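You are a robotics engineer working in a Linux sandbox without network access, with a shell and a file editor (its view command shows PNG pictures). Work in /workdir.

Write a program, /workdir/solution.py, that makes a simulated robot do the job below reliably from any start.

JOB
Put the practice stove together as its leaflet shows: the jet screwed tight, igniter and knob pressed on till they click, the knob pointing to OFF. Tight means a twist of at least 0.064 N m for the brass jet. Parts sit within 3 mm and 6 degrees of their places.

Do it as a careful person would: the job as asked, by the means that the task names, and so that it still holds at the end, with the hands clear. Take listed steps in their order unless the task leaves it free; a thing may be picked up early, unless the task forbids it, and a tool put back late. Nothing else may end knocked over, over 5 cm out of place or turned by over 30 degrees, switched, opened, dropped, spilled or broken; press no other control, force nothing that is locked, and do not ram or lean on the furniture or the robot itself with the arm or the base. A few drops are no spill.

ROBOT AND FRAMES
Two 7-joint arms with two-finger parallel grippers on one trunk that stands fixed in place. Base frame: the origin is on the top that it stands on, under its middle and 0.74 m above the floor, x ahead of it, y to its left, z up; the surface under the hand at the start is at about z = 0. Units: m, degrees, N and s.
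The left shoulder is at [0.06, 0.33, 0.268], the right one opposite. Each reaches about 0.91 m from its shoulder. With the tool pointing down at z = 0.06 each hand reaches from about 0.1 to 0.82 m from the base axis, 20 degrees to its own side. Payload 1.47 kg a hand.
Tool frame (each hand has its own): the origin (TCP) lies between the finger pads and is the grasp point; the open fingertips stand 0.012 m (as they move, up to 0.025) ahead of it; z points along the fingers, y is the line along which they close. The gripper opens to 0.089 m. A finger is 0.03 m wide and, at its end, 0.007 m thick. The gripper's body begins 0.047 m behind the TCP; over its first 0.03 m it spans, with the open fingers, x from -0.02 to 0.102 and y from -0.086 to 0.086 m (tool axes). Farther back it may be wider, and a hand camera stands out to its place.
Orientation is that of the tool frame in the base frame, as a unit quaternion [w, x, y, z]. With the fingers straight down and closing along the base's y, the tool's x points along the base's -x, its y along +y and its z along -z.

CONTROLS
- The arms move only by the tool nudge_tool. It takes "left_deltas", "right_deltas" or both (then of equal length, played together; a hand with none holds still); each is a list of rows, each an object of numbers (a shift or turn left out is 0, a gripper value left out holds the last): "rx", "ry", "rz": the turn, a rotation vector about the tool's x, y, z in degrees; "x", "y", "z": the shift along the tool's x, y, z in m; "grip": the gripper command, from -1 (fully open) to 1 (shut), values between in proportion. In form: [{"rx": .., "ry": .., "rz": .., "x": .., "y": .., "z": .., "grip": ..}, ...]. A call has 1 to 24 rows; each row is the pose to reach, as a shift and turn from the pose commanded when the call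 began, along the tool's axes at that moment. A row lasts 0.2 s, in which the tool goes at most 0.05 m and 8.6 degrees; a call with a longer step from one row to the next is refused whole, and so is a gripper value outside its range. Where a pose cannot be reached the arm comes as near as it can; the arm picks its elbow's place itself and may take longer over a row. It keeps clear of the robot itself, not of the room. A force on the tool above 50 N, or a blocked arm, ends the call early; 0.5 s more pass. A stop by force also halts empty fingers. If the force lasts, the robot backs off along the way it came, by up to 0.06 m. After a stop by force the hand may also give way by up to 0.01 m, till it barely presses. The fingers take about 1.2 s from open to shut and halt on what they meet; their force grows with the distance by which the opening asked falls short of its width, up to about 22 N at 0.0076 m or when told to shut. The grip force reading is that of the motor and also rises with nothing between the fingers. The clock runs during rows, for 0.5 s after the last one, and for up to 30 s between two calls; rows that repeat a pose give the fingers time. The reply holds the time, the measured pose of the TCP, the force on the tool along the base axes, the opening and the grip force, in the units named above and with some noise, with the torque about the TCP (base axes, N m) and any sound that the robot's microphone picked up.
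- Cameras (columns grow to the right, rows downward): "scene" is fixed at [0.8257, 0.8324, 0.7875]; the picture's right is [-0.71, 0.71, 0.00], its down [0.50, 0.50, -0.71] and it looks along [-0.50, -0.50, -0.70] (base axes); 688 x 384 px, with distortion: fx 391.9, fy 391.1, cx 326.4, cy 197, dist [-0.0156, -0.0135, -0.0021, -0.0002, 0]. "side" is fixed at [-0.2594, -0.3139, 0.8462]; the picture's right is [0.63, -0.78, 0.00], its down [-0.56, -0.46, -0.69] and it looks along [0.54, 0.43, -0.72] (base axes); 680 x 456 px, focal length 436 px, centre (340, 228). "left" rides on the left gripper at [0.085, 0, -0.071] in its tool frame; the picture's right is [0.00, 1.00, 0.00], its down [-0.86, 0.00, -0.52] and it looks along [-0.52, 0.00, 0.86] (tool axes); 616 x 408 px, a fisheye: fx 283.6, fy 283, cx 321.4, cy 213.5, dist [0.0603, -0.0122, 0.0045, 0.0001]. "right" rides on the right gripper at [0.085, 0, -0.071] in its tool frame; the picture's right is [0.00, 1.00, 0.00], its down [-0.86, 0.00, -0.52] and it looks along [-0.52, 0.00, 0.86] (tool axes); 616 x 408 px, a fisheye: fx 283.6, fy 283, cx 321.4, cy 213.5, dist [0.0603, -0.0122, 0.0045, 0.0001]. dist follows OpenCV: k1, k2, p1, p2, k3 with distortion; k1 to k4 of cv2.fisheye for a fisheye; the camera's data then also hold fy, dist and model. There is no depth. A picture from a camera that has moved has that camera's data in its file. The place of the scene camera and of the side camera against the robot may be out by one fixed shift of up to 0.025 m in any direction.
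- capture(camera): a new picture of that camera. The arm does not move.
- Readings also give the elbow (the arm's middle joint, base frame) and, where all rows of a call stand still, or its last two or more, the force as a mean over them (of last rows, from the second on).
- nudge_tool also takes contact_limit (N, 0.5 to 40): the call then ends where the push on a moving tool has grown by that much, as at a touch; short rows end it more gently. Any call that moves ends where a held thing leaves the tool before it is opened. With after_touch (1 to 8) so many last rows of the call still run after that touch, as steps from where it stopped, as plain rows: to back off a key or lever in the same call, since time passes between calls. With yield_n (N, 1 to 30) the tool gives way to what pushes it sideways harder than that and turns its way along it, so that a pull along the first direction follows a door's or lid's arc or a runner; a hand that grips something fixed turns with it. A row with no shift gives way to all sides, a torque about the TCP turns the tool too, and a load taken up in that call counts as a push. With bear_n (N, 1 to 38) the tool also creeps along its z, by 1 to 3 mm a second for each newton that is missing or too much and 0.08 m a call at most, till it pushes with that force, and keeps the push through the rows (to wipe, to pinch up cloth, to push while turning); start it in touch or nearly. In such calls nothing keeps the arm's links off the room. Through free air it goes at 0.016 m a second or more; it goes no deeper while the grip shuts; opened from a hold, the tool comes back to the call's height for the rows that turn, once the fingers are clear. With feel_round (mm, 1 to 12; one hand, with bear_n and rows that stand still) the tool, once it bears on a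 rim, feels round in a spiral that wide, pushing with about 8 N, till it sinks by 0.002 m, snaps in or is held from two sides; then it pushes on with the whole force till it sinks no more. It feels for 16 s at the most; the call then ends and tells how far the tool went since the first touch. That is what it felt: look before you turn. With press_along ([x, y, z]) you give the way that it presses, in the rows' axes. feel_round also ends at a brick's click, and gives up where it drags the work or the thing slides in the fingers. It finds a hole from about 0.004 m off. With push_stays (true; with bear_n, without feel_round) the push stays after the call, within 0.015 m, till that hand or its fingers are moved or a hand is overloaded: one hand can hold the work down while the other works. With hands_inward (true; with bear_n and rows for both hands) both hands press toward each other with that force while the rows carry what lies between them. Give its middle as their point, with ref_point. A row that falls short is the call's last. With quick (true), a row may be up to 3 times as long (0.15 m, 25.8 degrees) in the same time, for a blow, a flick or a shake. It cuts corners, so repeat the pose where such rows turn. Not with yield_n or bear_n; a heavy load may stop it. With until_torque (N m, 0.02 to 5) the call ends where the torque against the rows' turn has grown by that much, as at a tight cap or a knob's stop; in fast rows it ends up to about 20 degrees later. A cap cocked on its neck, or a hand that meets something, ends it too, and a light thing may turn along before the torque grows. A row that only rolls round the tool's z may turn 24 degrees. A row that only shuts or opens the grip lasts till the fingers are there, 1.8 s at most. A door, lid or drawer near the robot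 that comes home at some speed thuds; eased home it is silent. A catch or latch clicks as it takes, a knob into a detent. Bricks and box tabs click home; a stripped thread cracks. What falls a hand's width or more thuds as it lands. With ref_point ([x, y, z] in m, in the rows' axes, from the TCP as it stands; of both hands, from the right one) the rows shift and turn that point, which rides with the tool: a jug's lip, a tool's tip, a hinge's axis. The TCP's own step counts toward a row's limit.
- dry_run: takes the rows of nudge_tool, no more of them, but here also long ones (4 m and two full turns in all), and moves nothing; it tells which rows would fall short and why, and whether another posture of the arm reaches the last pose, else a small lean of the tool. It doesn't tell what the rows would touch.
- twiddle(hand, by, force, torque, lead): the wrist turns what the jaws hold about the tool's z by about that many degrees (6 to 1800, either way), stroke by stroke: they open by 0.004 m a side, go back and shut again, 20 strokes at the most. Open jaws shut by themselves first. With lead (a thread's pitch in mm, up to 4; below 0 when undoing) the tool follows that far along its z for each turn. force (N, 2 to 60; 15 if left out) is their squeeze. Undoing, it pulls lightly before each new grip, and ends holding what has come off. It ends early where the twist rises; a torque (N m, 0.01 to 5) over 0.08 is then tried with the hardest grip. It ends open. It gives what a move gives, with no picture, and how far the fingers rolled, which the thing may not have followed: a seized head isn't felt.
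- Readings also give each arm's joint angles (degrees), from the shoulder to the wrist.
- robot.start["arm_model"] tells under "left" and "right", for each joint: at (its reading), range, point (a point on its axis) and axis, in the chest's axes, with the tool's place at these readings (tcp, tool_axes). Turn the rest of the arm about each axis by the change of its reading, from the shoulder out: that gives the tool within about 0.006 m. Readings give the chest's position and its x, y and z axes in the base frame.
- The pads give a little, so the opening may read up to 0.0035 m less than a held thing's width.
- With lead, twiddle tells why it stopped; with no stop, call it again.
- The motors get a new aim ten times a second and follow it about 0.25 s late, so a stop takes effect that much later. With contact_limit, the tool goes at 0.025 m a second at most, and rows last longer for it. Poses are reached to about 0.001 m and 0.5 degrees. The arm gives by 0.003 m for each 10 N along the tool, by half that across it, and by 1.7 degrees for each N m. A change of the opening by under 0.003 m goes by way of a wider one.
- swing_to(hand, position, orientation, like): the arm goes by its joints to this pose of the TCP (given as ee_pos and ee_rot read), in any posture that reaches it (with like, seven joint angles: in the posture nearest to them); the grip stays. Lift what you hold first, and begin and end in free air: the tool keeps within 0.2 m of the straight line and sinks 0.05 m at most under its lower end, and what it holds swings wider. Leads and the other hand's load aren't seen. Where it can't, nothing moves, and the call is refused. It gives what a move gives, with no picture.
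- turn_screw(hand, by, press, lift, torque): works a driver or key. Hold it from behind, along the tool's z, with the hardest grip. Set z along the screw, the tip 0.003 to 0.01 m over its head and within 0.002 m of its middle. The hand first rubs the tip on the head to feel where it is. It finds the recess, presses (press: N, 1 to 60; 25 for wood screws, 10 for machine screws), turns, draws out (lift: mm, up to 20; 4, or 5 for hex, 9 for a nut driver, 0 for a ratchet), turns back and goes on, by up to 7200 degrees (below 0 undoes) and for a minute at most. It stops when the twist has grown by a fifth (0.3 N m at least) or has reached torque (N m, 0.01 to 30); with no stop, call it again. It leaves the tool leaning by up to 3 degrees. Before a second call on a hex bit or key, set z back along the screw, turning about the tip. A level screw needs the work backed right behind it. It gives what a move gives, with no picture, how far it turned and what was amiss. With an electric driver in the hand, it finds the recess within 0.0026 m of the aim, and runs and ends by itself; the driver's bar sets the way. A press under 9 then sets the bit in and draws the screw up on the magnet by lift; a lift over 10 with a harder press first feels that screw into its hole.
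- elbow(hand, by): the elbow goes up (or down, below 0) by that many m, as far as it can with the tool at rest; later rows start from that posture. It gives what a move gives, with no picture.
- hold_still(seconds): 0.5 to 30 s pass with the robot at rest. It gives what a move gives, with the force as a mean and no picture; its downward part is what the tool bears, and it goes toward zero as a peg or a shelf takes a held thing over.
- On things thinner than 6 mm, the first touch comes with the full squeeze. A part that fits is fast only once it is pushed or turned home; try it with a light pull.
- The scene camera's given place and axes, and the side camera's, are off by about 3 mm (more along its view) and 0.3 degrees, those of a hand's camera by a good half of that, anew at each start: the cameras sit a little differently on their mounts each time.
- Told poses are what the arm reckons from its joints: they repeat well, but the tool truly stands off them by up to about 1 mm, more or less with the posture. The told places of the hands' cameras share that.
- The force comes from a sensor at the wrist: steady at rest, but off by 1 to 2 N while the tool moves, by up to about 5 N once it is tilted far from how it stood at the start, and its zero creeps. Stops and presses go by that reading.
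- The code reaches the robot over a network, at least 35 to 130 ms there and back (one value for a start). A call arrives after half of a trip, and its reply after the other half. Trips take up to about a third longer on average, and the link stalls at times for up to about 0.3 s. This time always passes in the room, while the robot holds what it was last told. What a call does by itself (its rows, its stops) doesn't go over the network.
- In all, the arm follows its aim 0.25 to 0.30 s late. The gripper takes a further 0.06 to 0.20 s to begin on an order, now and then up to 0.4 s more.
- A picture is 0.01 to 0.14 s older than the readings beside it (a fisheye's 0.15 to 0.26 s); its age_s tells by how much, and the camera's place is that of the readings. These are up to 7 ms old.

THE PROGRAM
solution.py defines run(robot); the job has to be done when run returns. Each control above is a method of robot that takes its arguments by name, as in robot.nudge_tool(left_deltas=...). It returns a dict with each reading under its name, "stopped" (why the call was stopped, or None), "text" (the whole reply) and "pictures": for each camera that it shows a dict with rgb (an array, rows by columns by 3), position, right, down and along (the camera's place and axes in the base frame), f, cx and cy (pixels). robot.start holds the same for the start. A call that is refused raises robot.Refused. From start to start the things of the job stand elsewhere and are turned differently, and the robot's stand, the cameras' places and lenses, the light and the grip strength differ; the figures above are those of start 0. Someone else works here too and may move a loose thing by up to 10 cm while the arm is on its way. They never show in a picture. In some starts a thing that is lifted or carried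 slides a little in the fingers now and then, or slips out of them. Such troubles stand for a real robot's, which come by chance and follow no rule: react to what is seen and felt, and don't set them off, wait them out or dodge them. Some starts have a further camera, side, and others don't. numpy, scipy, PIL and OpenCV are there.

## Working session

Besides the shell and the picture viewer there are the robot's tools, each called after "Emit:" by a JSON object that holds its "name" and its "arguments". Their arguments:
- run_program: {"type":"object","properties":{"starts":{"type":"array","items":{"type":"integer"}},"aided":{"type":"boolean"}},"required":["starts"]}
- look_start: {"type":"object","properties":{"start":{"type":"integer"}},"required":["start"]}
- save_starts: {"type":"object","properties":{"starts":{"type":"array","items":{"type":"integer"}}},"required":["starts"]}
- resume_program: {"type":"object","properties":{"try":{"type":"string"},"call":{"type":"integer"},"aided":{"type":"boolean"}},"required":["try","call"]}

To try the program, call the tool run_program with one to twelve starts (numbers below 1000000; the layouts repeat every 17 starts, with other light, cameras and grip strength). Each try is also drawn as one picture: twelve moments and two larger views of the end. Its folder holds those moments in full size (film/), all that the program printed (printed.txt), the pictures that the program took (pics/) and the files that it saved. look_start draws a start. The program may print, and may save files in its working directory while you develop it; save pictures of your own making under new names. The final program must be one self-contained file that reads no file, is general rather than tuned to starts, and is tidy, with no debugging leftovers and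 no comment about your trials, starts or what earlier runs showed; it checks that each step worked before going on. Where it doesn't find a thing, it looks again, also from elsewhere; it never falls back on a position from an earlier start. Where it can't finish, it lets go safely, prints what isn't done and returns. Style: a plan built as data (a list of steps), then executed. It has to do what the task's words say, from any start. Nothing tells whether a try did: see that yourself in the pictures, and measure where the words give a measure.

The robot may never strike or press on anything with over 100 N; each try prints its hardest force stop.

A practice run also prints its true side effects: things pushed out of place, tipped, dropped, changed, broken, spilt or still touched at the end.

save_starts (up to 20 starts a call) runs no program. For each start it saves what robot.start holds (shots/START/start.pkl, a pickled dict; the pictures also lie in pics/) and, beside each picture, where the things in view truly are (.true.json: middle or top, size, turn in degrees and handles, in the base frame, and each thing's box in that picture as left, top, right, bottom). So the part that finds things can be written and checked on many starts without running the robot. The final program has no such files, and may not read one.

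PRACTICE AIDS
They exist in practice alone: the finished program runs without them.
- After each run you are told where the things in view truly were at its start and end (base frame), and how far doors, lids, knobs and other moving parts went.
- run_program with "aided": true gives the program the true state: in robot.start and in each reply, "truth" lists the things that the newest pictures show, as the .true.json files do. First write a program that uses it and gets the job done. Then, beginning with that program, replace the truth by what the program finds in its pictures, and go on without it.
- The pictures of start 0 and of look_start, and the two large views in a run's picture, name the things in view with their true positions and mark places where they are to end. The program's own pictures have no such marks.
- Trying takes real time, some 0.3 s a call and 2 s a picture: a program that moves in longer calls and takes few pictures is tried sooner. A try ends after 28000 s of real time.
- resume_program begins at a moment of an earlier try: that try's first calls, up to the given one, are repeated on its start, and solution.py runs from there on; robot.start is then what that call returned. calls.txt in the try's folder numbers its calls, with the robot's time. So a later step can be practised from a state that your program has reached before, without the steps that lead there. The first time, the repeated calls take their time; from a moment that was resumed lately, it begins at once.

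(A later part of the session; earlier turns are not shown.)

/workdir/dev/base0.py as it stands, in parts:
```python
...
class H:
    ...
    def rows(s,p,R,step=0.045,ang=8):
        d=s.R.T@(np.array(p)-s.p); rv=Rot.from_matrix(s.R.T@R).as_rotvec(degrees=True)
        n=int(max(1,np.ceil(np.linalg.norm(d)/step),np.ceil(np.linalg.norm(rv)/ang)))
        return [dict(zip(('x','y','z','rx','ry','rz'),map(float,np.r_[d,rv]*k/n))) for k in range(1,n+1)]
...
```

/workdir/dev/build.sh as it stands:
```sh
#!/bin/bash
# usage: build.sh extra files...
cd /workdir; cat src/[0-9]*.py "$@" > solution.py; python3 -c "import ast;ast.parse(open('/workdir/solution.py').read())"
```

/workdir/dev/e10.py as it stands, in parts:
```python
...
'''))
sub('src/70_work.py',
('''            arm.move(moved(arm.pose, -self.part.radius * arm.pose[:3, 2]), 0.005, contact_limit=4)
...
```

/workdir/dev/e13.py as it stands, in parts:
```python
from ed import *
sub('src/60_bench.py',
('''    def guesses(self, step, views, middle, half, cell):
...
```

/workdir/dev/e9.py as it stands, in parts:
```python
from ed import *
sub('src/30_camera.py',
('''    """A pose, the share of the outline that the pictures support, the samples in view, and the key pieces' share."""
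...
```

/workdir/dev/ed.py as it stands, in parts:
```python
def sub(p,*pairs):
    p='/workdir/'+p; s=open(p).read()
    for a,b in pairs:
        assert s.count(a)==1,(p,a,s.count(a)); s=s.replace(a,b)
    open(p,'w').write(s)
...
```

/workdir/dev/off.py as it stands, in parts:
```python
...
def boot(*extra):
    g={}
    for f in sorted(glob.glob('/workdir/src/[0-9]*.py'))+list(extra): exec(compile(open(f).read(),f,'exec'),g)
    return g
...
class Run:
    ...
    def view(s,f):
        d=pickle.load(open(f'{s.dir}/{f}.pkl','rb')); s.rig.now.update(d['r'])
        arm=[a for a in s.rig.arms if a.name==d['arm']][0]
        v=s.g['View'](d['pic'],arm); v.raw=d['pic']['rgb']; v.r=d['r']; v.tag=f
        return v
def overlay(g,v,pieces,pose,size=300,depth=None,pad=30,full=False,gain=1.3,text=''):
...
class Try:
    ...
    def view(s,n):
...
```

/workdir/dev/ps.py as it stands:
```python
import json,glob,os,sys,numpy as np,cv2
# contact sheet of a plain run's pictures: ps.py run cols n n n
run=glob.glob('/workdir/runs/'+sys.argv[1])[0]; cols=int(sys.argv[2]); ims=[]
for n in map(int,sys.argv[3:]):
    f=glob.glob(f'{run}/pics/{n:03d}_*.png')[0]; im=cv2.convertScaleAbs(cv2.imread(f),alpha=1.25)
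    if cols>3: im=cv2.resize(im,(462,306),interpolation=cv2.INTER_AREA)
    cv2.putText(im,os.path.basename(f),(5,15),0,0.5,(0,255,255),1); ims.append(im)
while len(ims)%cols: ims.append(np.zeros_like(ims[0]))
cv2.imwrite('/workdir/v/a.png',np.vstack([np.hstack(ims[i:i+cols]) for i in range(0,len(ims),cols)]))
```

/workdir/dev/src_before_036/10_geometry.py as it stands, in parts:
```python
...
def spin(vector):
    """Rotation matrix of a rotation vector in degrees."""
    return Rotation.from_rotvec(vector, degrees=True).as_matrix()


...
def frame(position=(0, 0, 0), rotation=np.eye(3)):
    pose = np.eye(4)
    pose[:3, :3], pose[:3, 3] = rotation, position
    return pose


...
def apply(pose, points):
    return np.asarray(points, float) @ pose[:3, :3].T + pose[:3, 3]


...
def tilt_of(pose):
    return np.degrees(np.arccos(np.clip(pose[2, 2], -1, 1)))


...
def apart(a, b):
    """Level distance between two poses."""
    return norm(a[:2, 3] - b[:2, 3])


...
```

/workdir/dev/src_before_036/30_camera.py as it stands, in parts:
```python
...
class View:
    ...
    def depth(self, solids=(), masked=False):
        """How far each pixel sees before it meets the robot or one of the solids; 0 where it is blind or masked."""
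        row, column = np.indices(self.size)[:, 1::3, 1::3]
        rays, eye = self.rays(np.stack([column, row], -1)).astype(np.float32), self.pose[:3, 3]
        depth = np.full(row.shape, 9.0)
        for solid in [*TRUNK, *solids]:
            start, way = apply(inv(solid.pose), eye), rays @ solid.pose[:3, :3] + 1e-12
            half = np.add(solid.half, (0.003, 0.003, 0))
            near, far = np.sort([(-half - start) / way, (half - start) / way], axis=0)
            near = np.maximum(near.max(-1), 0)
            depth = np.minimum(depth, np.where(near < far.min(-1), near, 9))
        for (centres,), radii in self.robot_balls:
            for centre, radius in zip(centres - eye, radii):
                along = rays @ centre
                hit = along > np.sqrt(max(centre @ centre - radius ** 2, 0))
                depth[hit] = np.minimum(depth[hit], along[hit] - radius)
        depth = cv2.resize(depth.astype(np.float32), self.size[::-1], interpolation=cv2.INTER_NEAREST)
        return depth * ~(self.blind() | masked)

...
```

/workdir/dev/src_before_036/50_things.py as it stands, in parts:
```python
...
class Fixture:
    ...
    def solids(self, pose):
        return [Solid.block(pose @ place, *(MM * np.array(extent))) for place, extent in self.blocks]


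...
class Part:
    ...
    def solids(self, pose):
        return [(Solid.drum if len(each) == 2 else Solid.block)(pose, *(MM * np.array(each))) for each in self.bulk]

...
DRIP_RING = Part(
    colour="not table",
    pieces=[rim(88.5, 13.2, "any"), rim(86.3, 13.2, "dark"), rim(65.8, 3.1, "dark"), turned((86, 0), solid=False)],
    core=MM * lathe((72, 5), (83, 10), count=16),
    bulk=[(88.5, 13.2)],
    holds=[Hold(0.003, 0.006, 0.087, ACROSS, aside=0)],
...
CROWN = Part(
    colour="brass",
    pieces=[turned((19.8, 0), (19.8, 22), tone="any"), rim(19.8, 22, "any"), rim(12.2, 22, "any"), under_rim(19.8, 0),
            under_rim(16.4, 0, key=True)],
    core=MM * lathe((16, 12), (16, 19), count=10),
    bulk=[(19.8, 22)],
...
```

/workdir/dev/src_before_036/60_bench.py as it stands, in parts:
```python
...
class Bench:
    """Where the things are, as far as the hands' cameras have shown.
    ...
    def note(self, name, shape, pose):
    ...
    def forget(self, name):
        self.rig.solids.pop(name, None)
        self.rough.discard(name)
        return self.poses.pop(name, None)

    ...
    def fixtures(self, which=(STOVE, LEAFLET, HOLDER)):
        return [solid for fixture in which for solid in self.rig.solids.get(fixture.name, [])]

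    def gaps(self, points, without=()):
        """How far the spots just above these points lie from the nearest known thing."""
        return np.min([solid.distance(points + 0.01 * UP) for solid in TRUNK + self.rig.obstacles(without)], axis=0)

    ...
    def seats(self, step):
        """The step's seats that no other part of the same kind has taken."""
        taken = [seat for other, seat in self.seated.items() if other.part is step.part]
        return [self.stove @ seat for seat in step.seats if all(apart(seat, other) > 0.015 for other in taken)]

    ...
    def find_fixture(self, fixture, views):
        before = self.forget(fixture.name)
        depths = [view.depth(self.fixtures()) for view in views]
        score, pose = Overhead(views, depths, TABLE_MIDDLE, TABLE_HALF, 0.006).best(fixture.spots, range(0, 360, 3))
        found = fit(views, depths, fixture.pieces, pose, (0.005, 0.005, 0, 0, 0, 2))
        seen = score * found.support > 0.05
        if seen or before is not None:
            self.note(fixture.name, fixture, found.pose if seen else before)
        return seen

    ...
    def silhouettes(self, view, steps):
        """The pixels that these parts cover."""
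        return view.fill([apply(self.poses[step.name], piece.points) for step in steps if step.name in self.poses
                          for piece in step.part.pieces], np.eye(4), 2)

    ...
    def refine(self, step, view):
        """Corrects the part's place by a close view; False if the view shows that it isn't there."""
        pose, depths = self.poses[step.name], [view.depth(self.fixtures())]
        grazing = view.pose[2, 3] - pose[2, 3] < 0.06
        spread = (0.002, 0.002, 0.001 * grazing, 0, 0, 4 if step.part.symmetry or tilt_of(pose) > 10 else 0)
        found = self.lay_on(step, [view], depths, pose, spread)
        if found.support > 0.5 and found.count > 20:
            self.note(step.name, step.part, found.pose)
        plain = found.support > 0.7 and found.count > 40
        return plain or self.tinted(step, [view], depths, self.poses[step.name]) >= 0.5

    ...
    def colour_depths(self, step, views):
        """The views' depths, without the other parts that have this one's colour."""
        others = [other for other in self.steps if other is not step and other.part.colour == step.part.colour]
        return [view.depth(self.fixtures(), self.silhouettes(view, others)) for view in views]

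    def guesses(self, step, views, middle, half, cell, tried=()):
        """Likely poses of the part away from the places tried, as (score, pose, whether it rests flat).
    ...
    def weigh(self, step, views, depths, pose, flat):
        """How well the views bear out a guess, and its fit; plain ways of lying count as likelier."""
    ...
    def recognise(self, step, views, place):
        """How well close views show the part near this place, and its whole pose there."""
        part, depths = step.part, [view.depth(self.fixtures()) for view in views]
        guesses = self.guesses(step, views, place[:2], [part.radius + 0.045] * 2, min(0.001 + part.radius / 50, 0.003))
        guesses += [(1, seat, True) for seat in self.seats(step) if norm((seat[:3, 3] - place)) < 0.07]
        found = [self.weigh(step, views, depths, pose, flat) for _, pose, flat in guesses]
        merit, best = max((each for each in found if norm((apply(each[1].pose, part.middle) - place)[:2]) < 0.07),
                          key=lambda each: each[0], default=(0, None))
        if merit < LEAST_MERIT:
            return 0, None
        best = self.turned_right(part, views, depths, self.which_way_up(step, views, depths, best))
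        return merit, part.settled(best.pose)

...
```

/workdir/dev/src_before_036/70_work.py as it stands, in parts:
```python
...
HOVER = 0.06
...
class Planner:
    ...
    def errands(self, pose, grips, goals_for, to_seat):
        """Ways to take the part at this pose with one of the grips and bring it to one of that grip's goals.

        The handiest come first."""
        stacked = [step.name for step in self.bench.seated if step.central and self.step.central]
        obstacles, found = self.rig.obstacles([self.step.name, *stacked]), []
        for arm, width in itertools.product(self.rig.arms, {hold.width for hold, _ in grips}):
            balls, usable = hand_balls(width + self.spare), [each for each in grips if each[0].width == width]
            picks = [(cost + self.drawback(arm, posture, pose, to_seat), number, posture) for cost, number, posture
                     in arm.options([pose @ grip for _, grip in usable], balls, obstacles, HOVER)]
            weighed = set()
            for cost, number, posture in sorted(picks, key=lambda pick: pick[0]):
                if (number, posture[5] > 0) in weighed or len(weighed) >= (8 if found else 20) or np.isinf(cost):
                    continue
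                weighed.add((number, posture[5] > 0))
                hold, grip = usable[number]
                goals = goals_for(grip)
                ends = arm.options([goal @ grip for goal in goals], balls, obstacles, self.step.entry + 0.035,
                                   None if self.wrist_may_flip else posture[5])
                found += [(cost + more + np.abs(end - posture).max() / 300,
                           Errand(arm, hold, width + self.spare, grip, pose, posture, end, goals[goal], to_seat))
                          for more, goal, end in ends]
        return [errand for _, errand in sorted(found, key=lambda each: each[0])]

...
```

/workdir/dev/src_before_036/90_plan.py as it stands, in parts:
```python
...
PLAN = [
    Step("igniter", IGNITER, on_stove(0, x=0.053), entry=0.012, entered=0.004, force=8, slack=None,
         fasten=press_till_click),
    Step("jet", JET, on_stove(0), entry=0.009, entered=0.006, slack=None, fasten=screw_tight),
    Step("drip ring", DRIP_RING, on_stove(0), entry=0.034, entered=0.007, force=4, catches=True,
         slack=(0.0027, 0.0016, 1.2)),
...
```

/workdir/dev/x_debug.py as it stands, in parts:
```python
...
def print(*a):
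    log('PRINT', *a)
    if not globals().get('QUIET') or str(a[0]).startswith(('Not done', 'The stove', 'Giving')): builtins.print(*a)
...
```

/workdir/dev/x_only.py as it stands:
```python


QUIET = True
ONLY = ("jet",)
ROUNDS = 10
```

```bash
cd /workdir/dev; python3 ps.py 036_start98 3 471 474 477 488 497 500 503 661 673; grep -n -E "^(4[5-9][0-9]) " ../runs/036_start98/calls.txt | cut -d: -f2 | awk '{printf "%s %s %s | ", $1,$2,$4}'
```

```text
450 785.7 capture | 451 788.9 swing_to | 452 790.0 hold_still | 453 790.1 capture | 454 795.0 swing_to | 455 796.1 hold_still | 456 796.2 capture | 457 802.4 nudge_tool | 458 804.9 swing_to | 459 806.6 swing_to | 460 808.9 swing_to | 461 810.5 swing_to | 462 811.5 hold_still | 463 811.6 capture | 464 815.2 swing_to | 465 816.2 hold_still | 466 816.3 capture | 467 821.3 swing_to | 468 822.4 hold_still | 469 822.5 capture | 470 828.7 swing_to | 471 829.8 hold_still | 472 829.9 capture | 473 832.8 swing_to | 474 833.9 hold_still | 475 834.0 capture | 476 838.1 swing_to | 477 839.2 hold_still | 478 839.2 capture | 479 845.3 swing_to | 480 846.9 swing_to | 481 849.2 swing_to | 482 850.6 swing_to | 483 852.1 swing_to | 484 853.2 hold_still | 485 853.3 capture | 486 855.8 swing_to | 487 857.9 swing_to | 488 859.0 hold_still | 489 859.1 capture | 490 861.7 swing_to | 491 862.8 hold_still | 492 862.8 capture | 493 865.2 swing_to | 494 866.5 swing_to | 495 867.6 hold_still | 496 867.7 capture | 497 869.1 swing_to | 498 870.5 swing_to | 499 871.5 hold_still | 
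```

View /workdir/v/a.png

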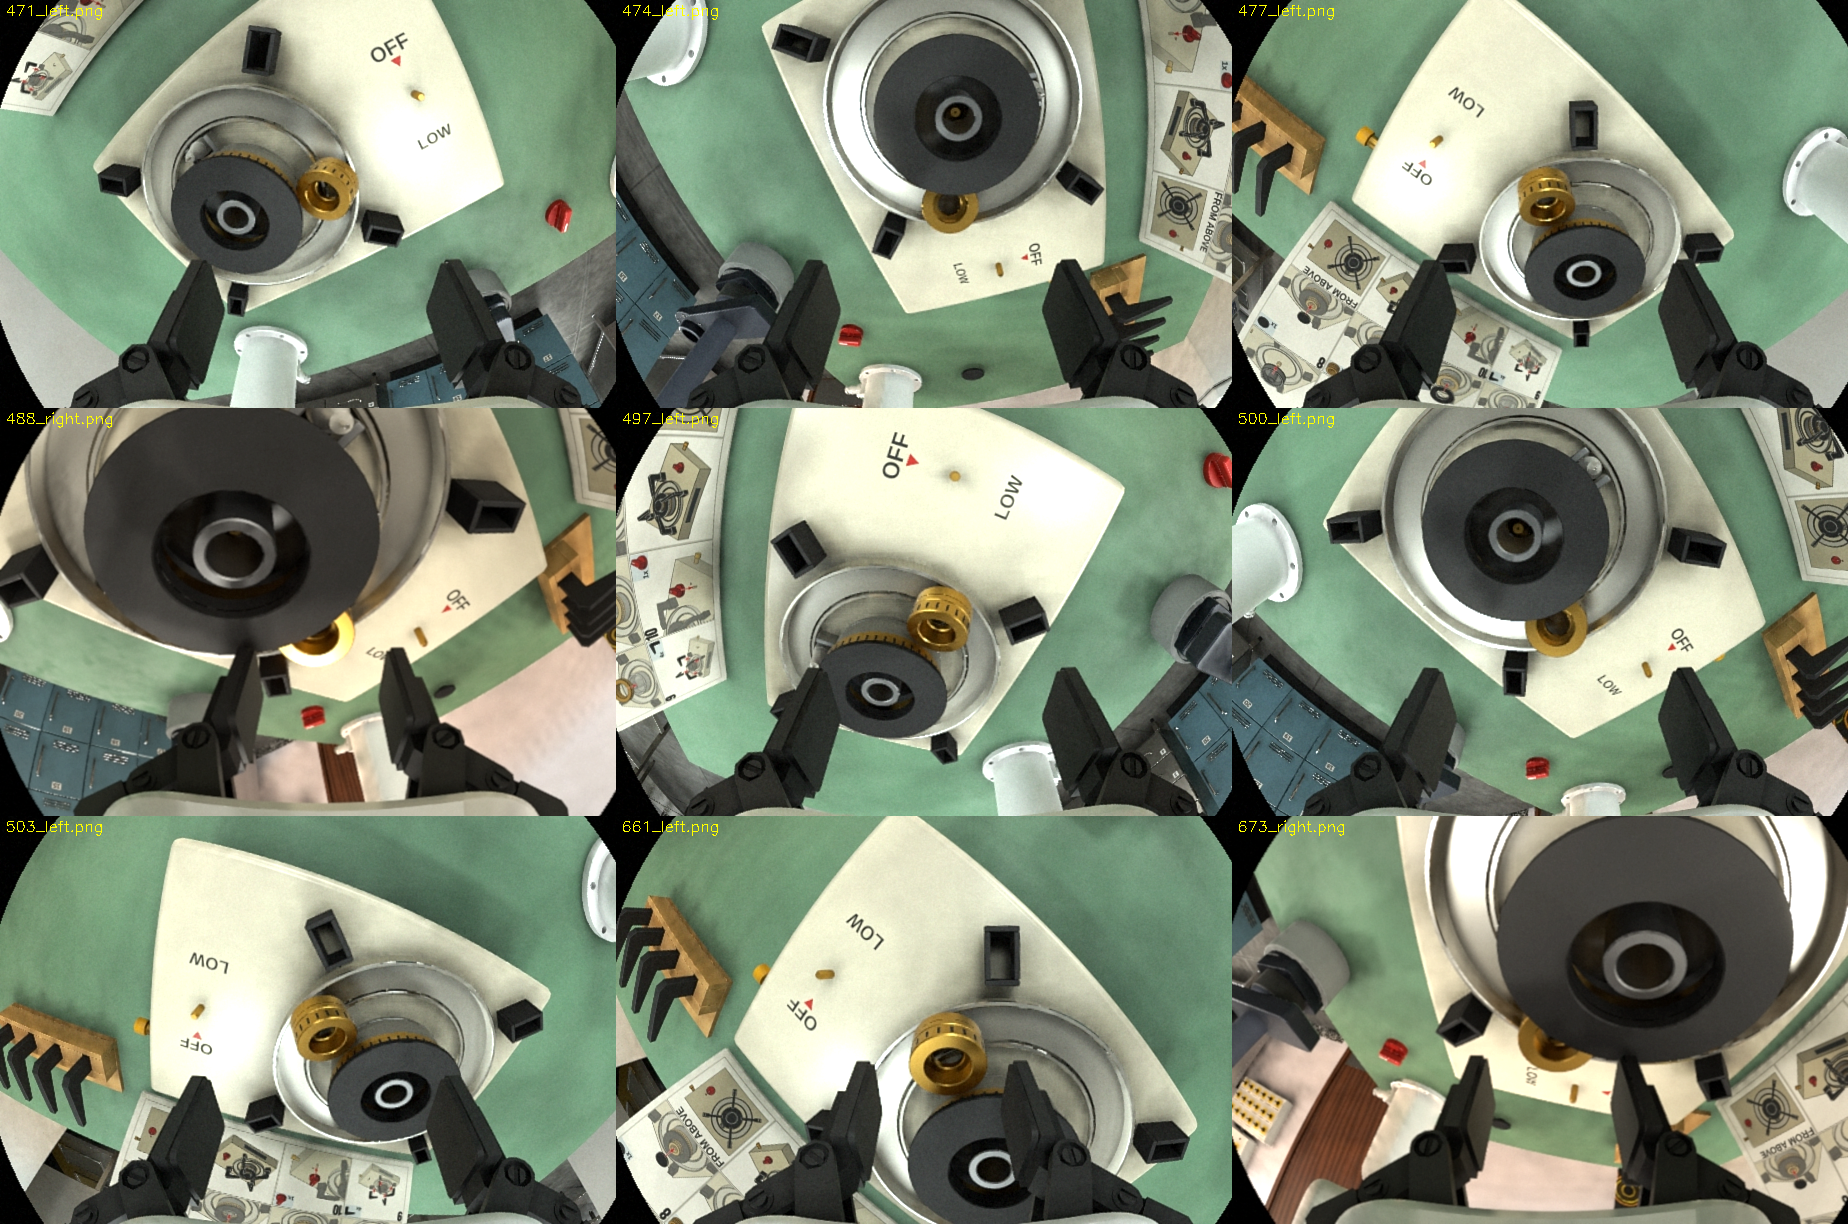

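```bash
cd /workdir/dev; python3 - <<'E'
import glob,os
calls=[l.split() for l in open('/workdir/runs/036_start98/calls.txt') if 'capture' in l]
F=sorted((os.path.basename(f) for f in glob.glob('/workdir/runs/036_start98/pics/*.json')),key=lambda f:int(f.split('_')[0]))[4:]
print([(f[:-5],c[0]) for f,c in zip(F,calls) if 425<int(f.split('_')[0])<500])
from ed import *
sub('src/30_camera.py',
("""            near = np.maximum(near.max(-1), 0)
""","""            if solid.round:
                level = (way[..., :2] ** 2).sum(-1)
                nearest = -(way[..., :2] @ start[:2]) / level
                chord = np.sqrt(np.maximum(nearest ** 2 - (start[:2] @ start[:2] - half[0] ** 2) / level, 0))
                near[..., 0], far[..., 0] = nearest - chord, nearest + chord
            near = np.maximum(near.max(-1), 0)
"""))
sub('src/60_bench.py',
("""    def gaps(self, points, without=()):
""",'''    def screens(self):
        """The solids that may hide a loose part: the fixtures and the mounted parts, but for the hollow drip ring."""
        return self.fixtures() + [solid for step in self.seated if step.part is not DRIP_RING
                                  for solid in self.rig.solids[step.name]]

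    def gaps(self, points, without=()):
'''),
("""        pose, depths = self.poses[step.name], [view.depth(self.fixtures())]
""","""        pose, depths = self.poses[step.name], [view.depth(self.screens())]
"""),
("""        return [view.depth(self.fixtures(), self.silhouettes(view, others)) for view in views]
""","""        return [view.depth(self.screens(), self.silhouettes(view, others)) for view in views]
"""),
("""        part, depths = step.part, [view.depth(self.fixtures()) for view in views]
""","""        part, depths = step.part, [view.depth(self.screens()) for view in views]
"""),
("""        depths = [view.depth(self.fixtures()) for view in views]
        leads =""","""        depths = [view.depth(self.screens()) for view in views]
        leads ="""))
sub('src/70_work.py',
("""        stacked = [step.name for step in self.bench.seated if step.central and self.step.central]
        obstacles, found = self.rig.obstacles([self.step.name, *stacked]), []
""","""        stack = [step for step in self.bench.seated if step.central and self.step.central]
        beneath = [step for step in stack if step.part is DRIP_RING or apart(pose, self.bench.stove) < 0.018]
        at_source, at_goal = (self.rig.obstacles([step.name for step in (self.step, *near)])
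                              for near in (beneath, stack))
        found = []
"""),
("""balls, obstacles, HOVER)]""","""balls, at_source, HOVER)]"""),
("""balls, obstacles, self.step.entry + 0.035,""","""balls, at_goal, self.step.entry + 0.035,"""))
E
cat x_on.py | head -30
```

```text
[('428_left', '383'), ('434_left', '389'), ('444_left', '399'), ('447_left', '402'), ('451_left', '406'), ('457_left', '411'), ('462_left', '416'), ('471_left', '425'), ('474_left', '428'), ('477_left', '431'), ('488_right', '441'), ('497_left', '450')]
GO_ON = True
```

```bash
cd /workdir; cat > dev/x_seated.py <<'E'


# ---- development only: resume with the first steps done
QUIET = True
_survey = Bench.survey
def survey(self):
    _survey(self)
    for step in PLAN[:DONE]:
        self.forget(step.name); self.doubts.pop(step.name, None)
        self.seated[step] = self.seats(step)[0]; self.seated[step] = inv(self.stove) @ self.seated[step]
        self.note(step.name, step.part, self.stove @ self.seated[step])
    if DOUBT is not None:
        self.forget(PLAN[DONE].name); self.doubts[PLAN[DONE].name] = np.array(DOUBT)
Bench.survey = survey
E
printf '\nDONE, DOUBT, ONLY, ROUNDS = 6, (.288, .077, .11), ("crown",), 8\n' > dev/x_only.py; dev/build.sh dev/x_debug.py dev/x_seated.py dev/x_only.py
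```

```text
(no output)
```

Emit:
{"name": "resume_program", "arguments": {"try": "036_start98", "call": 425, "aided": true}}

```text
start 98: the program ran to its end; ended at 1014 s after 163 calls; force stops 0; side effects: none; picture: runs/037_start98/film.png
truly, at the start (base frame, m): drip ring middle [0.533, 0.459, 0.007], turned -14.0 degrees; burner cup middle [0.327, 0.336, 0.018], turned 13.0 degrees; brass flame ring middle [0.284, 0.503, 0.009], turned 92.0 degrees; flame ring cover middle [0.35, -0.19, 0.006], turned -85.0 degrees; brass crown middle [0.116, -0.076, 0.011], turned -72.0 degrees; crown cap middle [0.225, -0.346, 0.007], turned -176.0 degrees; pan prong middle [0.498, -0.171, 0.044], turned -178.0 degrees; pan prong middle [0.5, -0.221, 0.044], turned -178.0 degrees; pan prong middle [0.502, -0.271, 0.044], turned -178.0 degrees; pan prong middle [0.505, -0.321, 0.044], turned -178.0 degrees; brass jet middle [0.233, 0.41, 0.008], turned 130.0 degrees; spark igniter middle [0.148, 0.392, 0.017], turned -140.0 degrees; stove knob middle [0.068, -0.159, 0.014], turned 71.0 degrees; stove leaflet middle [0.622, 0.095, 0.133], turned -92.0 degrees; practice stove middle [0.32, 0.074, 0.047], turned -90.0 degrees; prong holder middle [0.495, -0.246, 0.018], turned -88.0 degrees
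truly, at the end (base frame, m): drip ring middle [0.32, 0.13, 0.077], turned -13.0 degrees; burner cup middle [0.328, 0.13, 0.088], turned -90.0 degrees; brass flame ring middle [0.321, 0.131, 0.097], turned 0.0 degrees; flame ring cover middle [0.321, 0.132, 0.106], turned -22.0 degrees; brass crown middle [0.32, 0.13, 0.11], turned -6.0 degrees; crown cap middle [0.32, 0.129, 0.122], turned 154.0 degrees; pan prong middle [0.498, -0.171, 0.044], turned -178.0 degrees; pan prong middle [0.5, -0.221, 0.044], turned -178.0 degrees; pan prong middle [0.502, -0.271, 0.044], turned -178.0 degrees; pan prong middle [0.505, -0.321, 0.044], turned -178.0 degrees; brass jet middle [0.32, 0.13, 0.078], turned 61.0 degrees; spark igniter middle [0.373, 0.13, 0.087], turned -107.0 degrees; stove knob middle [0.068, -0.159, 0.014], turned 71.0 degrees; prong holder middle [0.495, -0.246, 0.018], turned -88.0 degrees
Not done: pan prong 1, pan prong 2, pan prong 3, pan prong 4, knob
```

```bash
cd /workdir; cut -c1-200 runs/037_start98/log.txt | grep -v =====
```

```text
[34 781s] fixture stove True 0.47/474 [322.2 132. ]
[34 781s] fixture leaflet True 0.55/1175 [527.9  99. ]
[34 781s] fixture prong holder True 0.61/904 [ 496.7 -243.2]
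[48 804s] calibrated right [-0.5  0.8  0.5] [320.5 129.8] 0.16
[64 828s] calibrated left [-2.  -0.   3.1] [320.4 130.3] 0.20
[64 828s] fixture leaflet True 0.53/1168 [527.2  98.2]
[64 828s] fixture prong holder True 0.67/902 [ 494.9 -246.6]
[64 828s] survey misses ['jet', 'drip ring', 'burner cup', 'flame ring', 'flame ring cover', 'crown']
[73 853s]   guesses 017 0.07 ['0.99t', '0.99t', '0.98t', '0.97t', '0.97t'] | truth-est [1.  0.1 6.9] tilt 21 vs 22.1
[73 853s]   way up: 20 key 0.40 -> 20 key 0.40; other 0.27
[73 853s]  RECOGNISE 017_crown_close_in 3 [288.  77. 110.] 0.43 True 0.43/462 max 0.46 | truth-est [1.3 3.8 8.2] tilt 21 vs 19.8
[73 853s]   guesses 017 0.22 ['0.99t', '0.99t', '0.98t', '0.97t', '0.96t'] | truth-est [-161.8  190.    53.6] tilt 21 vs 44.5
[73 853s]  LEAD 017_crown_close_in [433.6 -65.9  82.5] [([0.297, 0.067, 0.089], 21)]
[85 882s]   guesses 020 0.07 ['0.68t', '0.68t', '0.65t', '0.65t', '0.32f'] | truth-est [-75.3 150.6  61.7] tilt 21 vs 113.2
[85 882s]  RECOGNISE 020_crown_close_in 3 [433.6 -65.9  82.5] 0.00 False 0.16/163 max 0.24 [([0.297, 0.067, 0.089], 21)]
[85 882s]   guesses 020 0.22 ['1.00t', '1.00t', '0.97t', '0.45f', '0.29f'] | truth-est [-30.5   7.3 -16.9] tilt 21 vs 71.1
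[85 882s]  LEAD 020_crown_close_in [319.5  59.5 108.9] [([0.297, 0.067, 0.089], 21)]
[97 910s]   guesses 023 0.07 ['0.98t', '0.98t', '0.97t', '0.97t', '0.97t'] | truth-est [ 1.9 -3.   9. ] tilt 21 vs 25.9
[97 910s]   way up: 8 key 0.40 -> 8 key 0.40; other 0.20
[97 910s]  RECOGNISE 023_crown_close_in 3 [319.5  59.5 108.9] 0.54 True 0.42/466 max 0.55 | truth-est [ 0.1 -0.7  2.3] tilt 21 vs 7.7
[97 910s]   guesses 023 0.22 ['0.96t', '0.94t', '0.35f', '0.25f', '0.25f'] | truth-est [-166.   203.9   62.9] tilt 21 vs 73.2
[97 910s]  LEAD 023_crown_close_in [ 463.  -136.9   26.1] [([0.297, 0.067, 0.089], 21)]
[97 910s]  plan left seat from [296.8  66.2  75.8] q [ 44. -23.   0. 150.   8.  48. -61.] [ 37. -25.   0. 149.   0.  56. -52.] lean 0 w 40 reach 0 tool tilt 8 goal tilt 0
[104 927s]  refine 026_crown_pick True 0.47/262 | truth-est [ 0.1 -0.7  2.3] tilt 21 vs 7.7
[109 933s]  grip 027_crown_pick 0.42/228 max 0.42 open 40.1 moved [ 1.9  1.  -0.2] [ 0.1  1.7 -0. ] | truth-est [0.1 0.4 1.3] tilt 28 vs 9.4
[112 936s]  grip 028_crown_bring 0.35/224 max 0.41 open 40.1 moved [0. 0. 0.] [-0. -0.  0.] | truth-est [0.7 0.7 1.5] tilt 20 vs 1.9
[112 936s]  stove 1.00/102 [320.2 130.5] 0.20
[116 942s]     nudge_tool {'contact_limit': 3} stopped in row 9 (left hand): the force on the tool changed by as much as was asked; the c []
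[116 942s]  insert True [-0.7 -0.5  0.6]
[125 953s]  stove 0.97/260 [320.1 130.3] 0.22
[125 953s]   way up: 1 key 0.40 -> 1 key 0.40; other 0.04
[125 953s]  SITS True 0.82/440 key 0.40 [ 1.3  0.6 -0.9] tilt 0.6 yaw -0.0 | truth-est [0.9 0.7 0. ] tilt 0 vs 0.0
[125 953s]  plan left seat from [ 225. -347.    0.] q [ 53.  68.  55.  52. -51.  79. 124.] [ 37. -25.   0. 148.   0.  57.  38.] lean 0 w 43 reach 0 tool tilt 0 goal tilt 0
[131 964s]  refine 031_crown-cap_pick True 1.00/87 | truth-est [ 0.1 -0.5  0.5] tilt 0 vs 0.0
[131 964s]  plan left seat from [ 224.9 -345.5    0. ] q [ 53.  68.  55.  53. -51.  79. 124.] [ 37. -25.   0. 148.   0.  57.  38.] lean 0 w 43 reach 0 tool tilt 0 goal tilt 0
[135 972s]  refine 032_crown-cap_pick True 0.98/117 | truth-est [ 0.1 -0.9  0.5] tilt 0 vs 0.0
[140 978s]  grip 033_crown-cap_pick 1.00/81 max 1.00 open 42.8 moved [-0.8 -0.5 -0. ] [ 0.1  0.3 -0. ] | truth-est [ 0.5 -0.7  0.3] tilt 1 vs 0.3
[149 990s]  grip 034_crown-cap_bring 0.99/82 max 0.99 open 42.8 moved [-0.1  0.   0.1] [ 0.  -0.1  0. ] | truth-est [ 0.3 -0.9 -0. ] tilt 1 vs 0.4
[149 990s]  stove 0.98/122 [320.  130.1] 0.20
[153 997s]     nudge_tool {'contact_limit': 3} stopped in row 9 (left hand): the force on the tool changed by as much as was asked; the c []
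[153 997s]  insert True [-0.1 -0.2 -0.1]
[161 1007s]  stove 0.96/287 [320.  130.3] 0.19
[161 1007s]   way up: 3 key 0.40 -> 3 key 0.40; other 0.01
[161 1007s]  SITS True 0.49/168 key 0.40 [-0.4 -0.1 -0.3] tilt 2.7 yaw 0.0 | truth-est [-0.  -1.3  0.5] tilt 0 vs 0.0
[163 1014s] PRINT Not done: pan prong 1, pan prong 2, pan prong 3, pan prong 4, knob
[163 1014s] end, real 1096 cpu 52 MB 358
```

```bash
cd /workdir/dev; export OMP_NUM_THREADS=1; cat > w5.py <<'E'
from off import *
g=boot(); globals().update(g); np.set_printoptions(precision=1,suppress=True,linewidth=200)
t=Try(g,'037_start98'); st=t.steps['crown']; b=t.bench; rows=[]
for ns,place in (((17,18,19),(.288,.077,.11)),((23,24,25),(.3195,.0595,.1089))):
    V=[t.view(n) for n in ns]; b.forget('crown'); D=[v.depth(b.screens()) for v in V]; T=np.array([x for x in V[0].r['truth'] if x['name']=='brass crown'][0]['centre'])
    G=b.guesses(st,V,place[:2],[CROWN.radius+.045]*2,min(0.001 + CROWN.radius / 50, 0.003))
    for s,P,flat in G:
        m,f=b.weigh(st,V,D,P,flat); m2,f2=b.weigh(st,V,D,f.pose,flat); m3,f3=b.weigh(st,V,D,f2.pose,flat)
        print('%.2f'%s,flat,(apply(P,CROWN.middle)-T)*1000,'%.0f'%tilt_of(P),*('| %.2f %s %.0f'%(a,(apply(c.pose,CROWN.middle)-T)*1000,tilt_of(c.pose)) for a,c in ((m,f),(m2,f2),(m3,f3))))
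    best=max((b.weigh(st,V,D,frame(T,spin((21*np.cos(a),21*np.sin(a),0)))@frame(-CROWN.middle),False) for a in np.arange(0,6.28,.4)),key=lambda e:e[0])
    print('true-ish %.2f %.2f/%d'%(best[0],best[1].support,best[1].count),(apply(best[1].pose,CROWN.middle)-T)*1000,tilt_of(best[1].pose))
    rows.append(np.hstack([overlay(g,v,CROWN.pieces,best[1].pose,400,d,gain=1) for v,d in zip(V,D)]))
cv2.imwrite('/workdir/v/a.png',np.vstack(rows))
E
python3 w5.py
```

```text
0.99 False [-1.  -0.1 -6.9] 22 | 0.41 [-1.4 -3.5 -7.2] 18 | 0.44 [-1.4 -3.6 -7.6] 17 | 0.41 [-1.5 -3.5 -7.7] 17
0.99 False [ 1.4  0.  -7.7] 24 | 0.43 [-1.3 -3.8 -8.2] 20 | 0.42 [-1.4 -3.8 -8.2] 19 | 0.43 [-1.4 -3.8 -8.4] 17
0.98 False [ 0.1 -0.3 -7.1] 6 | 0.42 [-1.8 -3.5 -8.3] 8 | 0.42 [-1.6 -3.5 -8.2] 14 | 0.43 [-1.4 -3.5 -7.7] 17
0.97 False [ 2.1 -4.4 -8. ] 44 | 0.41 [-1.4 -4.4 -6.2] 45 | 0.40 [-0.8 -4.8 -7.4] 42 | 0.38 [-0.6 -4.8 -7.4] 39
0.97 False [ 1.9 -1.4  3. ] 159 | 0.20 [ 0.3 -1.2  0.3] 165 | 0.23 [ 0.4 -0.3 -1.3] 169 | 0.36 [-0.   0.6 -1.7] 167
0.97 False [-0.6 -1.8  3.4] 154 | 0.22 [-0.5 -0.7 -1.2] 161 | 0.19 [-0.4 -1.  -1.8] 164 | 0.21 [-0.6 -0.8 -1.4] 164
0.97 False [13.3  1.3 -6.8] 72 | 0.34 [14.9 -2.3 -7.4] 76 | 0.30 [16.5 -2.8 -7.1] 80 | 0.29 [17.3 -2.9 -7. ] 83
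0.97 False [-2.1 -0.4  7.9] 151 | 0.22 [-1.2 -0.1  4.2] 144 | 0.22 [-1.2 -0.1  4.2] 143 | 0.22 [-1.2 -0.2  4. ] 144
0.26 True [ -6.9 -24.2   0.8] 90 | 0.18 [ -3.7 -22.6   0.8] 90 | 0.16 [ -3.6 -22.8   0.8] 90 | 0.17 [ -3.6 -22.7   0.8] 90
true-ish 0.81 0.83/412 [-0.1  0.4 -0.9] 21.530646625502754
0.98 False [-0.5  1.9 -8.9] 16 | 0.40 [-3.7 -0.8 -6.1] 26 | 0.37 [-3.4 -0.7 -5.7] 30 | 0.38 [-3.4 -0.7 -5.8] 30
0.98 False [ 1.  -0.3 -7.1] 17 | 0.55 [-0.   0.7 -2.3] 8 | 0.78 [ 0.1  0.5 -0.8] 21 | 0.78 [ 0.1  0.5 -0.8] 21
0.97 False [ 0.3  3.3 -4.4] 109 | 0.35 [-0.3  1.8 -2.3] 116 | 0.28 [-0.5  0.2 -1.5] 117 | 0.30 [-0.5 -0.2 -0.4] 123
0.97 False [0.2 0.3 5.6] 152 | 0.22 [-1.   0.3  3.8] 155 | 0.30 [ 0.   0.5 -1.1] 161 | 0.30 [ 0.   0.5 -1. ] 161
0.96 False [-5.7 -0.2 -6. ] 38 | 0.45 [-4.3  0.4 -4.4] 24 | 0.52 [-3.1  0.4 -4.2] 18 | 0.53 [-0.1  0.7 -2.4] 7
0.96 False [-2.2 -0.3  1.1] 104 | 0.38 [-1.6 -0.3  1.4] 102 | 0.40 [-1.5 -0.2  1.3] 102 | 0.40 [-1.5 -0.3  1.4] 103
0.96 False [-0.2  1.9 -0.2] 33 | 0.44 [-0.4  2.9  0.8] 21 | 0.51 [-0.2  1.5 -2. ] 8 | 0.79 [ 0.1  0.5 -0.8] 21
0.96 False [-1.1  1.6  7.5] 166 | 0.20 [0.5 4.3 5.2] 167 | 0.23 [0.5 4.4 4.6] 169 | 0.25 [0.5 4.4 4.6] 169
0.27 True [ -3.  -25.7   0.8] 90 | 0.12 [ -2.1 -23.9   0.8] 90 | 0.12 [ -2.1 -23.8   0.8] 90 | 0.13 [ -2.7 -23.3   0.8] 90
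true-ish 0.77 0.80/417 [ 0.1  0.5 -0.8] 20.549406402622292
```

View /workdir/v/a.png

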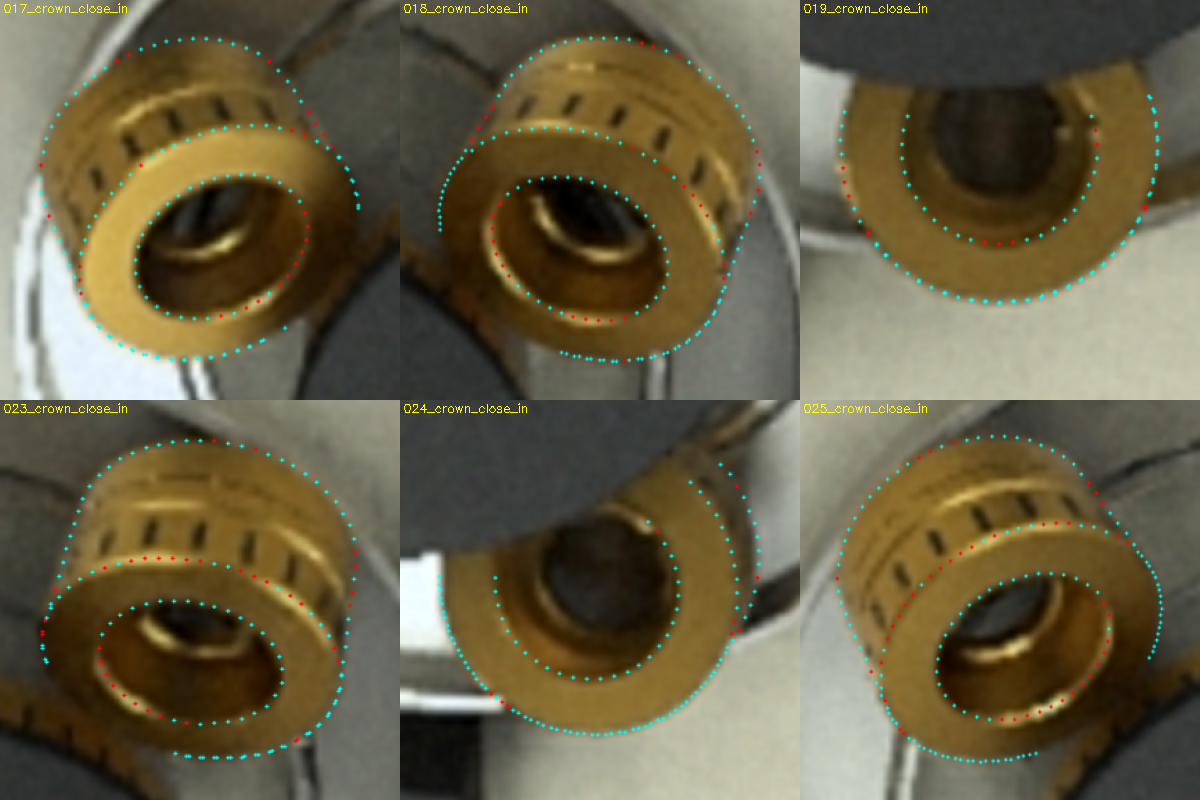

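```bash
cd /workdir; ls; wc -l src/*.py; cat dev/build.sh; cat dev/w5.py
```

```text
dev
pics
runs
shots
solution.py
src
start0
v
    16 src/00_head.py
    75 src/10_geometry.py
   152 src/20_kinematics.py
   280 src/30_camera.py
    84 src/35_search.py
   331 src/40_motion.py
   318 src/50_things.py
   370 src/60_bench.py
   385 src/70_work.py
    81 src/90_plan.py
  2092 total
#!/bin/bash
# usage: build.sh extra files...
cd /workdir; cat src/[0-9]*.py "$@" > solution.py; python3 -c "import ast;ast.parse(open('/workdir/solution.py').read())"
from off import *
g=boot(); globals().update(g); np.set_printoptions(precision=1,suppress=True,linewidth=200)
t=Try(g,'037_start98'); st=t.steps['crown']; b=t.bench; rows=[]
for ns,place in (((17,18,19),(.288,.077,.11)),((23,24,25),(.3195,.0595,.1089))):
    V=[t.view(n) for n in ns]; b.forget('crown'); D=[v.depth(b.screens()) for v in V]; T=np.array([x for x in V[0].r['truth'] if x['name']=='brass crown'][0]['centre'])
    G=b.guesses(st,V,place[:2],[CROWN.radius+.045]*2,min(0.001 + CROWN.radius / 50, 0.003))
    for s,P,flat in G:
        m,f=b.weigh(st,V,D,P,flat); m2,f2=b.weigh(st,V,D,f.pose,flat); m3,f3=b.weigh(st,V,D,f2.pose,flat)
        print('%.2f'%s,flat,(apply(P,CROWN.middle)-T)*1000,'%.0f'%tilt_of(P),*('| %.2f %s %.0f'%(a,(apply(c.pose,CROWN.middle)-T)*1000,tilt_of(c.pose)) for a,c in ((m,f),(m2,f2),(m3,f3))))
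    best=max((b.weigh(st,V,D,frame(T,spin((21*np.cos(a),21*np.sin(a),0)))@frame(-CROWN.middle),False) for a in np.arange(0,6.28,.4)),key=lambda e:e[0])
    print('true-ish %.2f %.2f/%d'%(best[0],best[1].support,best[1].count),(apply(best[1].pose,CROWN.middle)-T)*1000,tilt_of(best[1].pose))
    rows.append(np.hstack([overlay(g,v,CROWN.pieces,best[1].pose,400,d,gain=1) for v,d in zip(V,D)]))
cv2.imwrite('/workdir/v/a.png',np.vstack(rows))
```

```bash
cd /workdir; cat src/35_search.py
```

```text
# ---------------------------------------------------------------- searching pictures

class Overhead:
    """Pictures laid together as maps of a stretch of the table, at any height."""

    def __init__(self, views, depths, middle, half, cell):
        self.views, self.depths, self.cell = views, depths, cell
        xs, ys = (centre + np.arange(-size, size, cell) for centre, size in zip(middle, half))
        self.grid = np.stack(np.meshgrid(xs, ys, 0, indexing="ij"), -1)[:, :, 0].astype(np.float32)
        self.levels = {}

    def tally(self, level):
        """How well the views show each cell at this level, and their votes for each colour."""
        seen, votes = 0, dict.fromkeys(COLOURS, 0)
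        for view, depth in zip(self.views, self.depths):
            points = apply(inv(view.pose), self.grid + level * self.cell * UP).astype(np.float32)
            pixels = view.pixels(points).astype(np.float32)
            weight = (0.5 / norm(points, axis=-1)) ** 4 * view.shows(depth, points, pixels)
            seen = seen + weight
            for colour in votes:
                mask = view.colour(colour).astype(np.float32)
                votes[colour] += weight * cv2.remap(mask, pixels, None, cv2.INTER_LINEAR)
        return seen, votes

    def layer(self, colour, level):
        """How surely each cell has this colour; a cell that no view shows gets a low guess."""
        if level not in self.levels:
            self.levels[level] = self.tally(level)
        seen, votes = self.levels[level]
        return ((seen - votes[colour[4:]] if colour.startswith("not ") else votes[colour]) + 0.003) / (seen + 0.01)

    def best(self, spots, yaws, allowed=True, height=0.0):
        """The likeliest place of a thing whose spots show these colours, as (score, pose)."""
        (rows, columns), layers, found = self.grid.shape[:2], {}, []
        for yaw in yaws:
            score = 1
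            for colour, points in spots:
                total = np.zeros((rows, columns), np.float32)
                for row, column, level in np.rint(apply(upright(z=height, yaw=yaw), points) / self.cell).astype(int):
                    if (colour, level) not in layers:
                        layers[colour, level] = self.layer(colour, level)
                    layer = layers[colour, level]
                    part = layer[max(row, 0):max(rows + row, 0), max(column, 0):max(columns + column, 0)]
                    total[max(-row, 0):, max(-column, 0):][:part.shape[0], :part.shape[1]] += part[:rows, :columns]
                score = score * total / len(points)
            score = cv2.GaussianBlur(score, (0, 0), 1) * allowed
            cell = np.unravel_index(score.argmax(), score.shape)
            found.append((score[cell], upright(*self.grid[cell][:2], height, yaw)))
        return max(found, key=lambda each: each[0])

    def tumble(self, colour, inside, outside, allowed, relief):
        """The likeliest poses of a thing that rests any way up on the relief, as (score, pose).

        A swarm of guesses climbs to them."""
        middle, chance = inside.mean(0), np.random.default_rng(0)
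        points = (np.r_[inside, outside] - middle).astype(np.float32)
        size = norm(np.ptp(inside, axis=0)) + 0.015
        levels = np.arange((relief.max() + size) // self.cell + 1)
        votes = np.pad(np.stack([self.layer(colour, level) * allowed for level in levels], -1), 1)
        aloft = np.pad(self.cell * levels - relief[..., None], 1, mode="edge").astype(np.float32)
        corner = self.grid[0, 0] - self.cell

        def score(turns, places):
            cells = (points @ turns.as_matrix().transpose(0, 2, 1) + (places - corner)[:, None]) / self.cell
            cells = tuple(np.clip(np.rint(cells).astype(int), 0, np.array(votes.shape) - 1).T)
            found, resting = votes[cells], np.clip(2 - aloft[cells][:len(inside)].min(0) / 0.015, 0, 1)
            return (found[:len(inside)] ** 2).mean(0) * (1 - found[len(inside):] ** 4).mean(0) * resting

        odds = (votes * (aloft < size)).ravel().astype(float) ** 8 + 1e-30
        anchors = np.c_[np.unravel_index(chance.choice(odds.size, 12000, p=odds / odds.sum()), votes.shape)]
        turns = Rotation.from_quat(chance.normal(size=(len(anchors), 4)))
        places = corner + anchors * self.cell - turns.apply(points[chance.integers(len(inside), size=len(anchors))])
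        keep = np.argsort(-score(turns, places))[:150]
        for stride in np.geomspace(1, 0.08, 24):
            parents = np.repeat(keep, 30)
            noise = stride * chance.normal(size=(len(parents), 6)) * (np.arange(len(parents)) % 30 > 0)[:, None]
            turns = Rotation.from_rotvec(25 * noise[:, 3:], degrees=True) * turns[parents]
            places = places[parents] + 0.15 * np.ptp(inside, axis=0).max() * noise[:, :3]
            scores = score(turns, places)
            keep = scores.reshape(-1, 30).argmax(1) + np.arange(0, len(scores), 30)
        return [(scores[each], frame(places[each], turns[each].as_matrix()) @ frame(-middle))
                for each in keep[np.argsort(-scores[keep])]]
```

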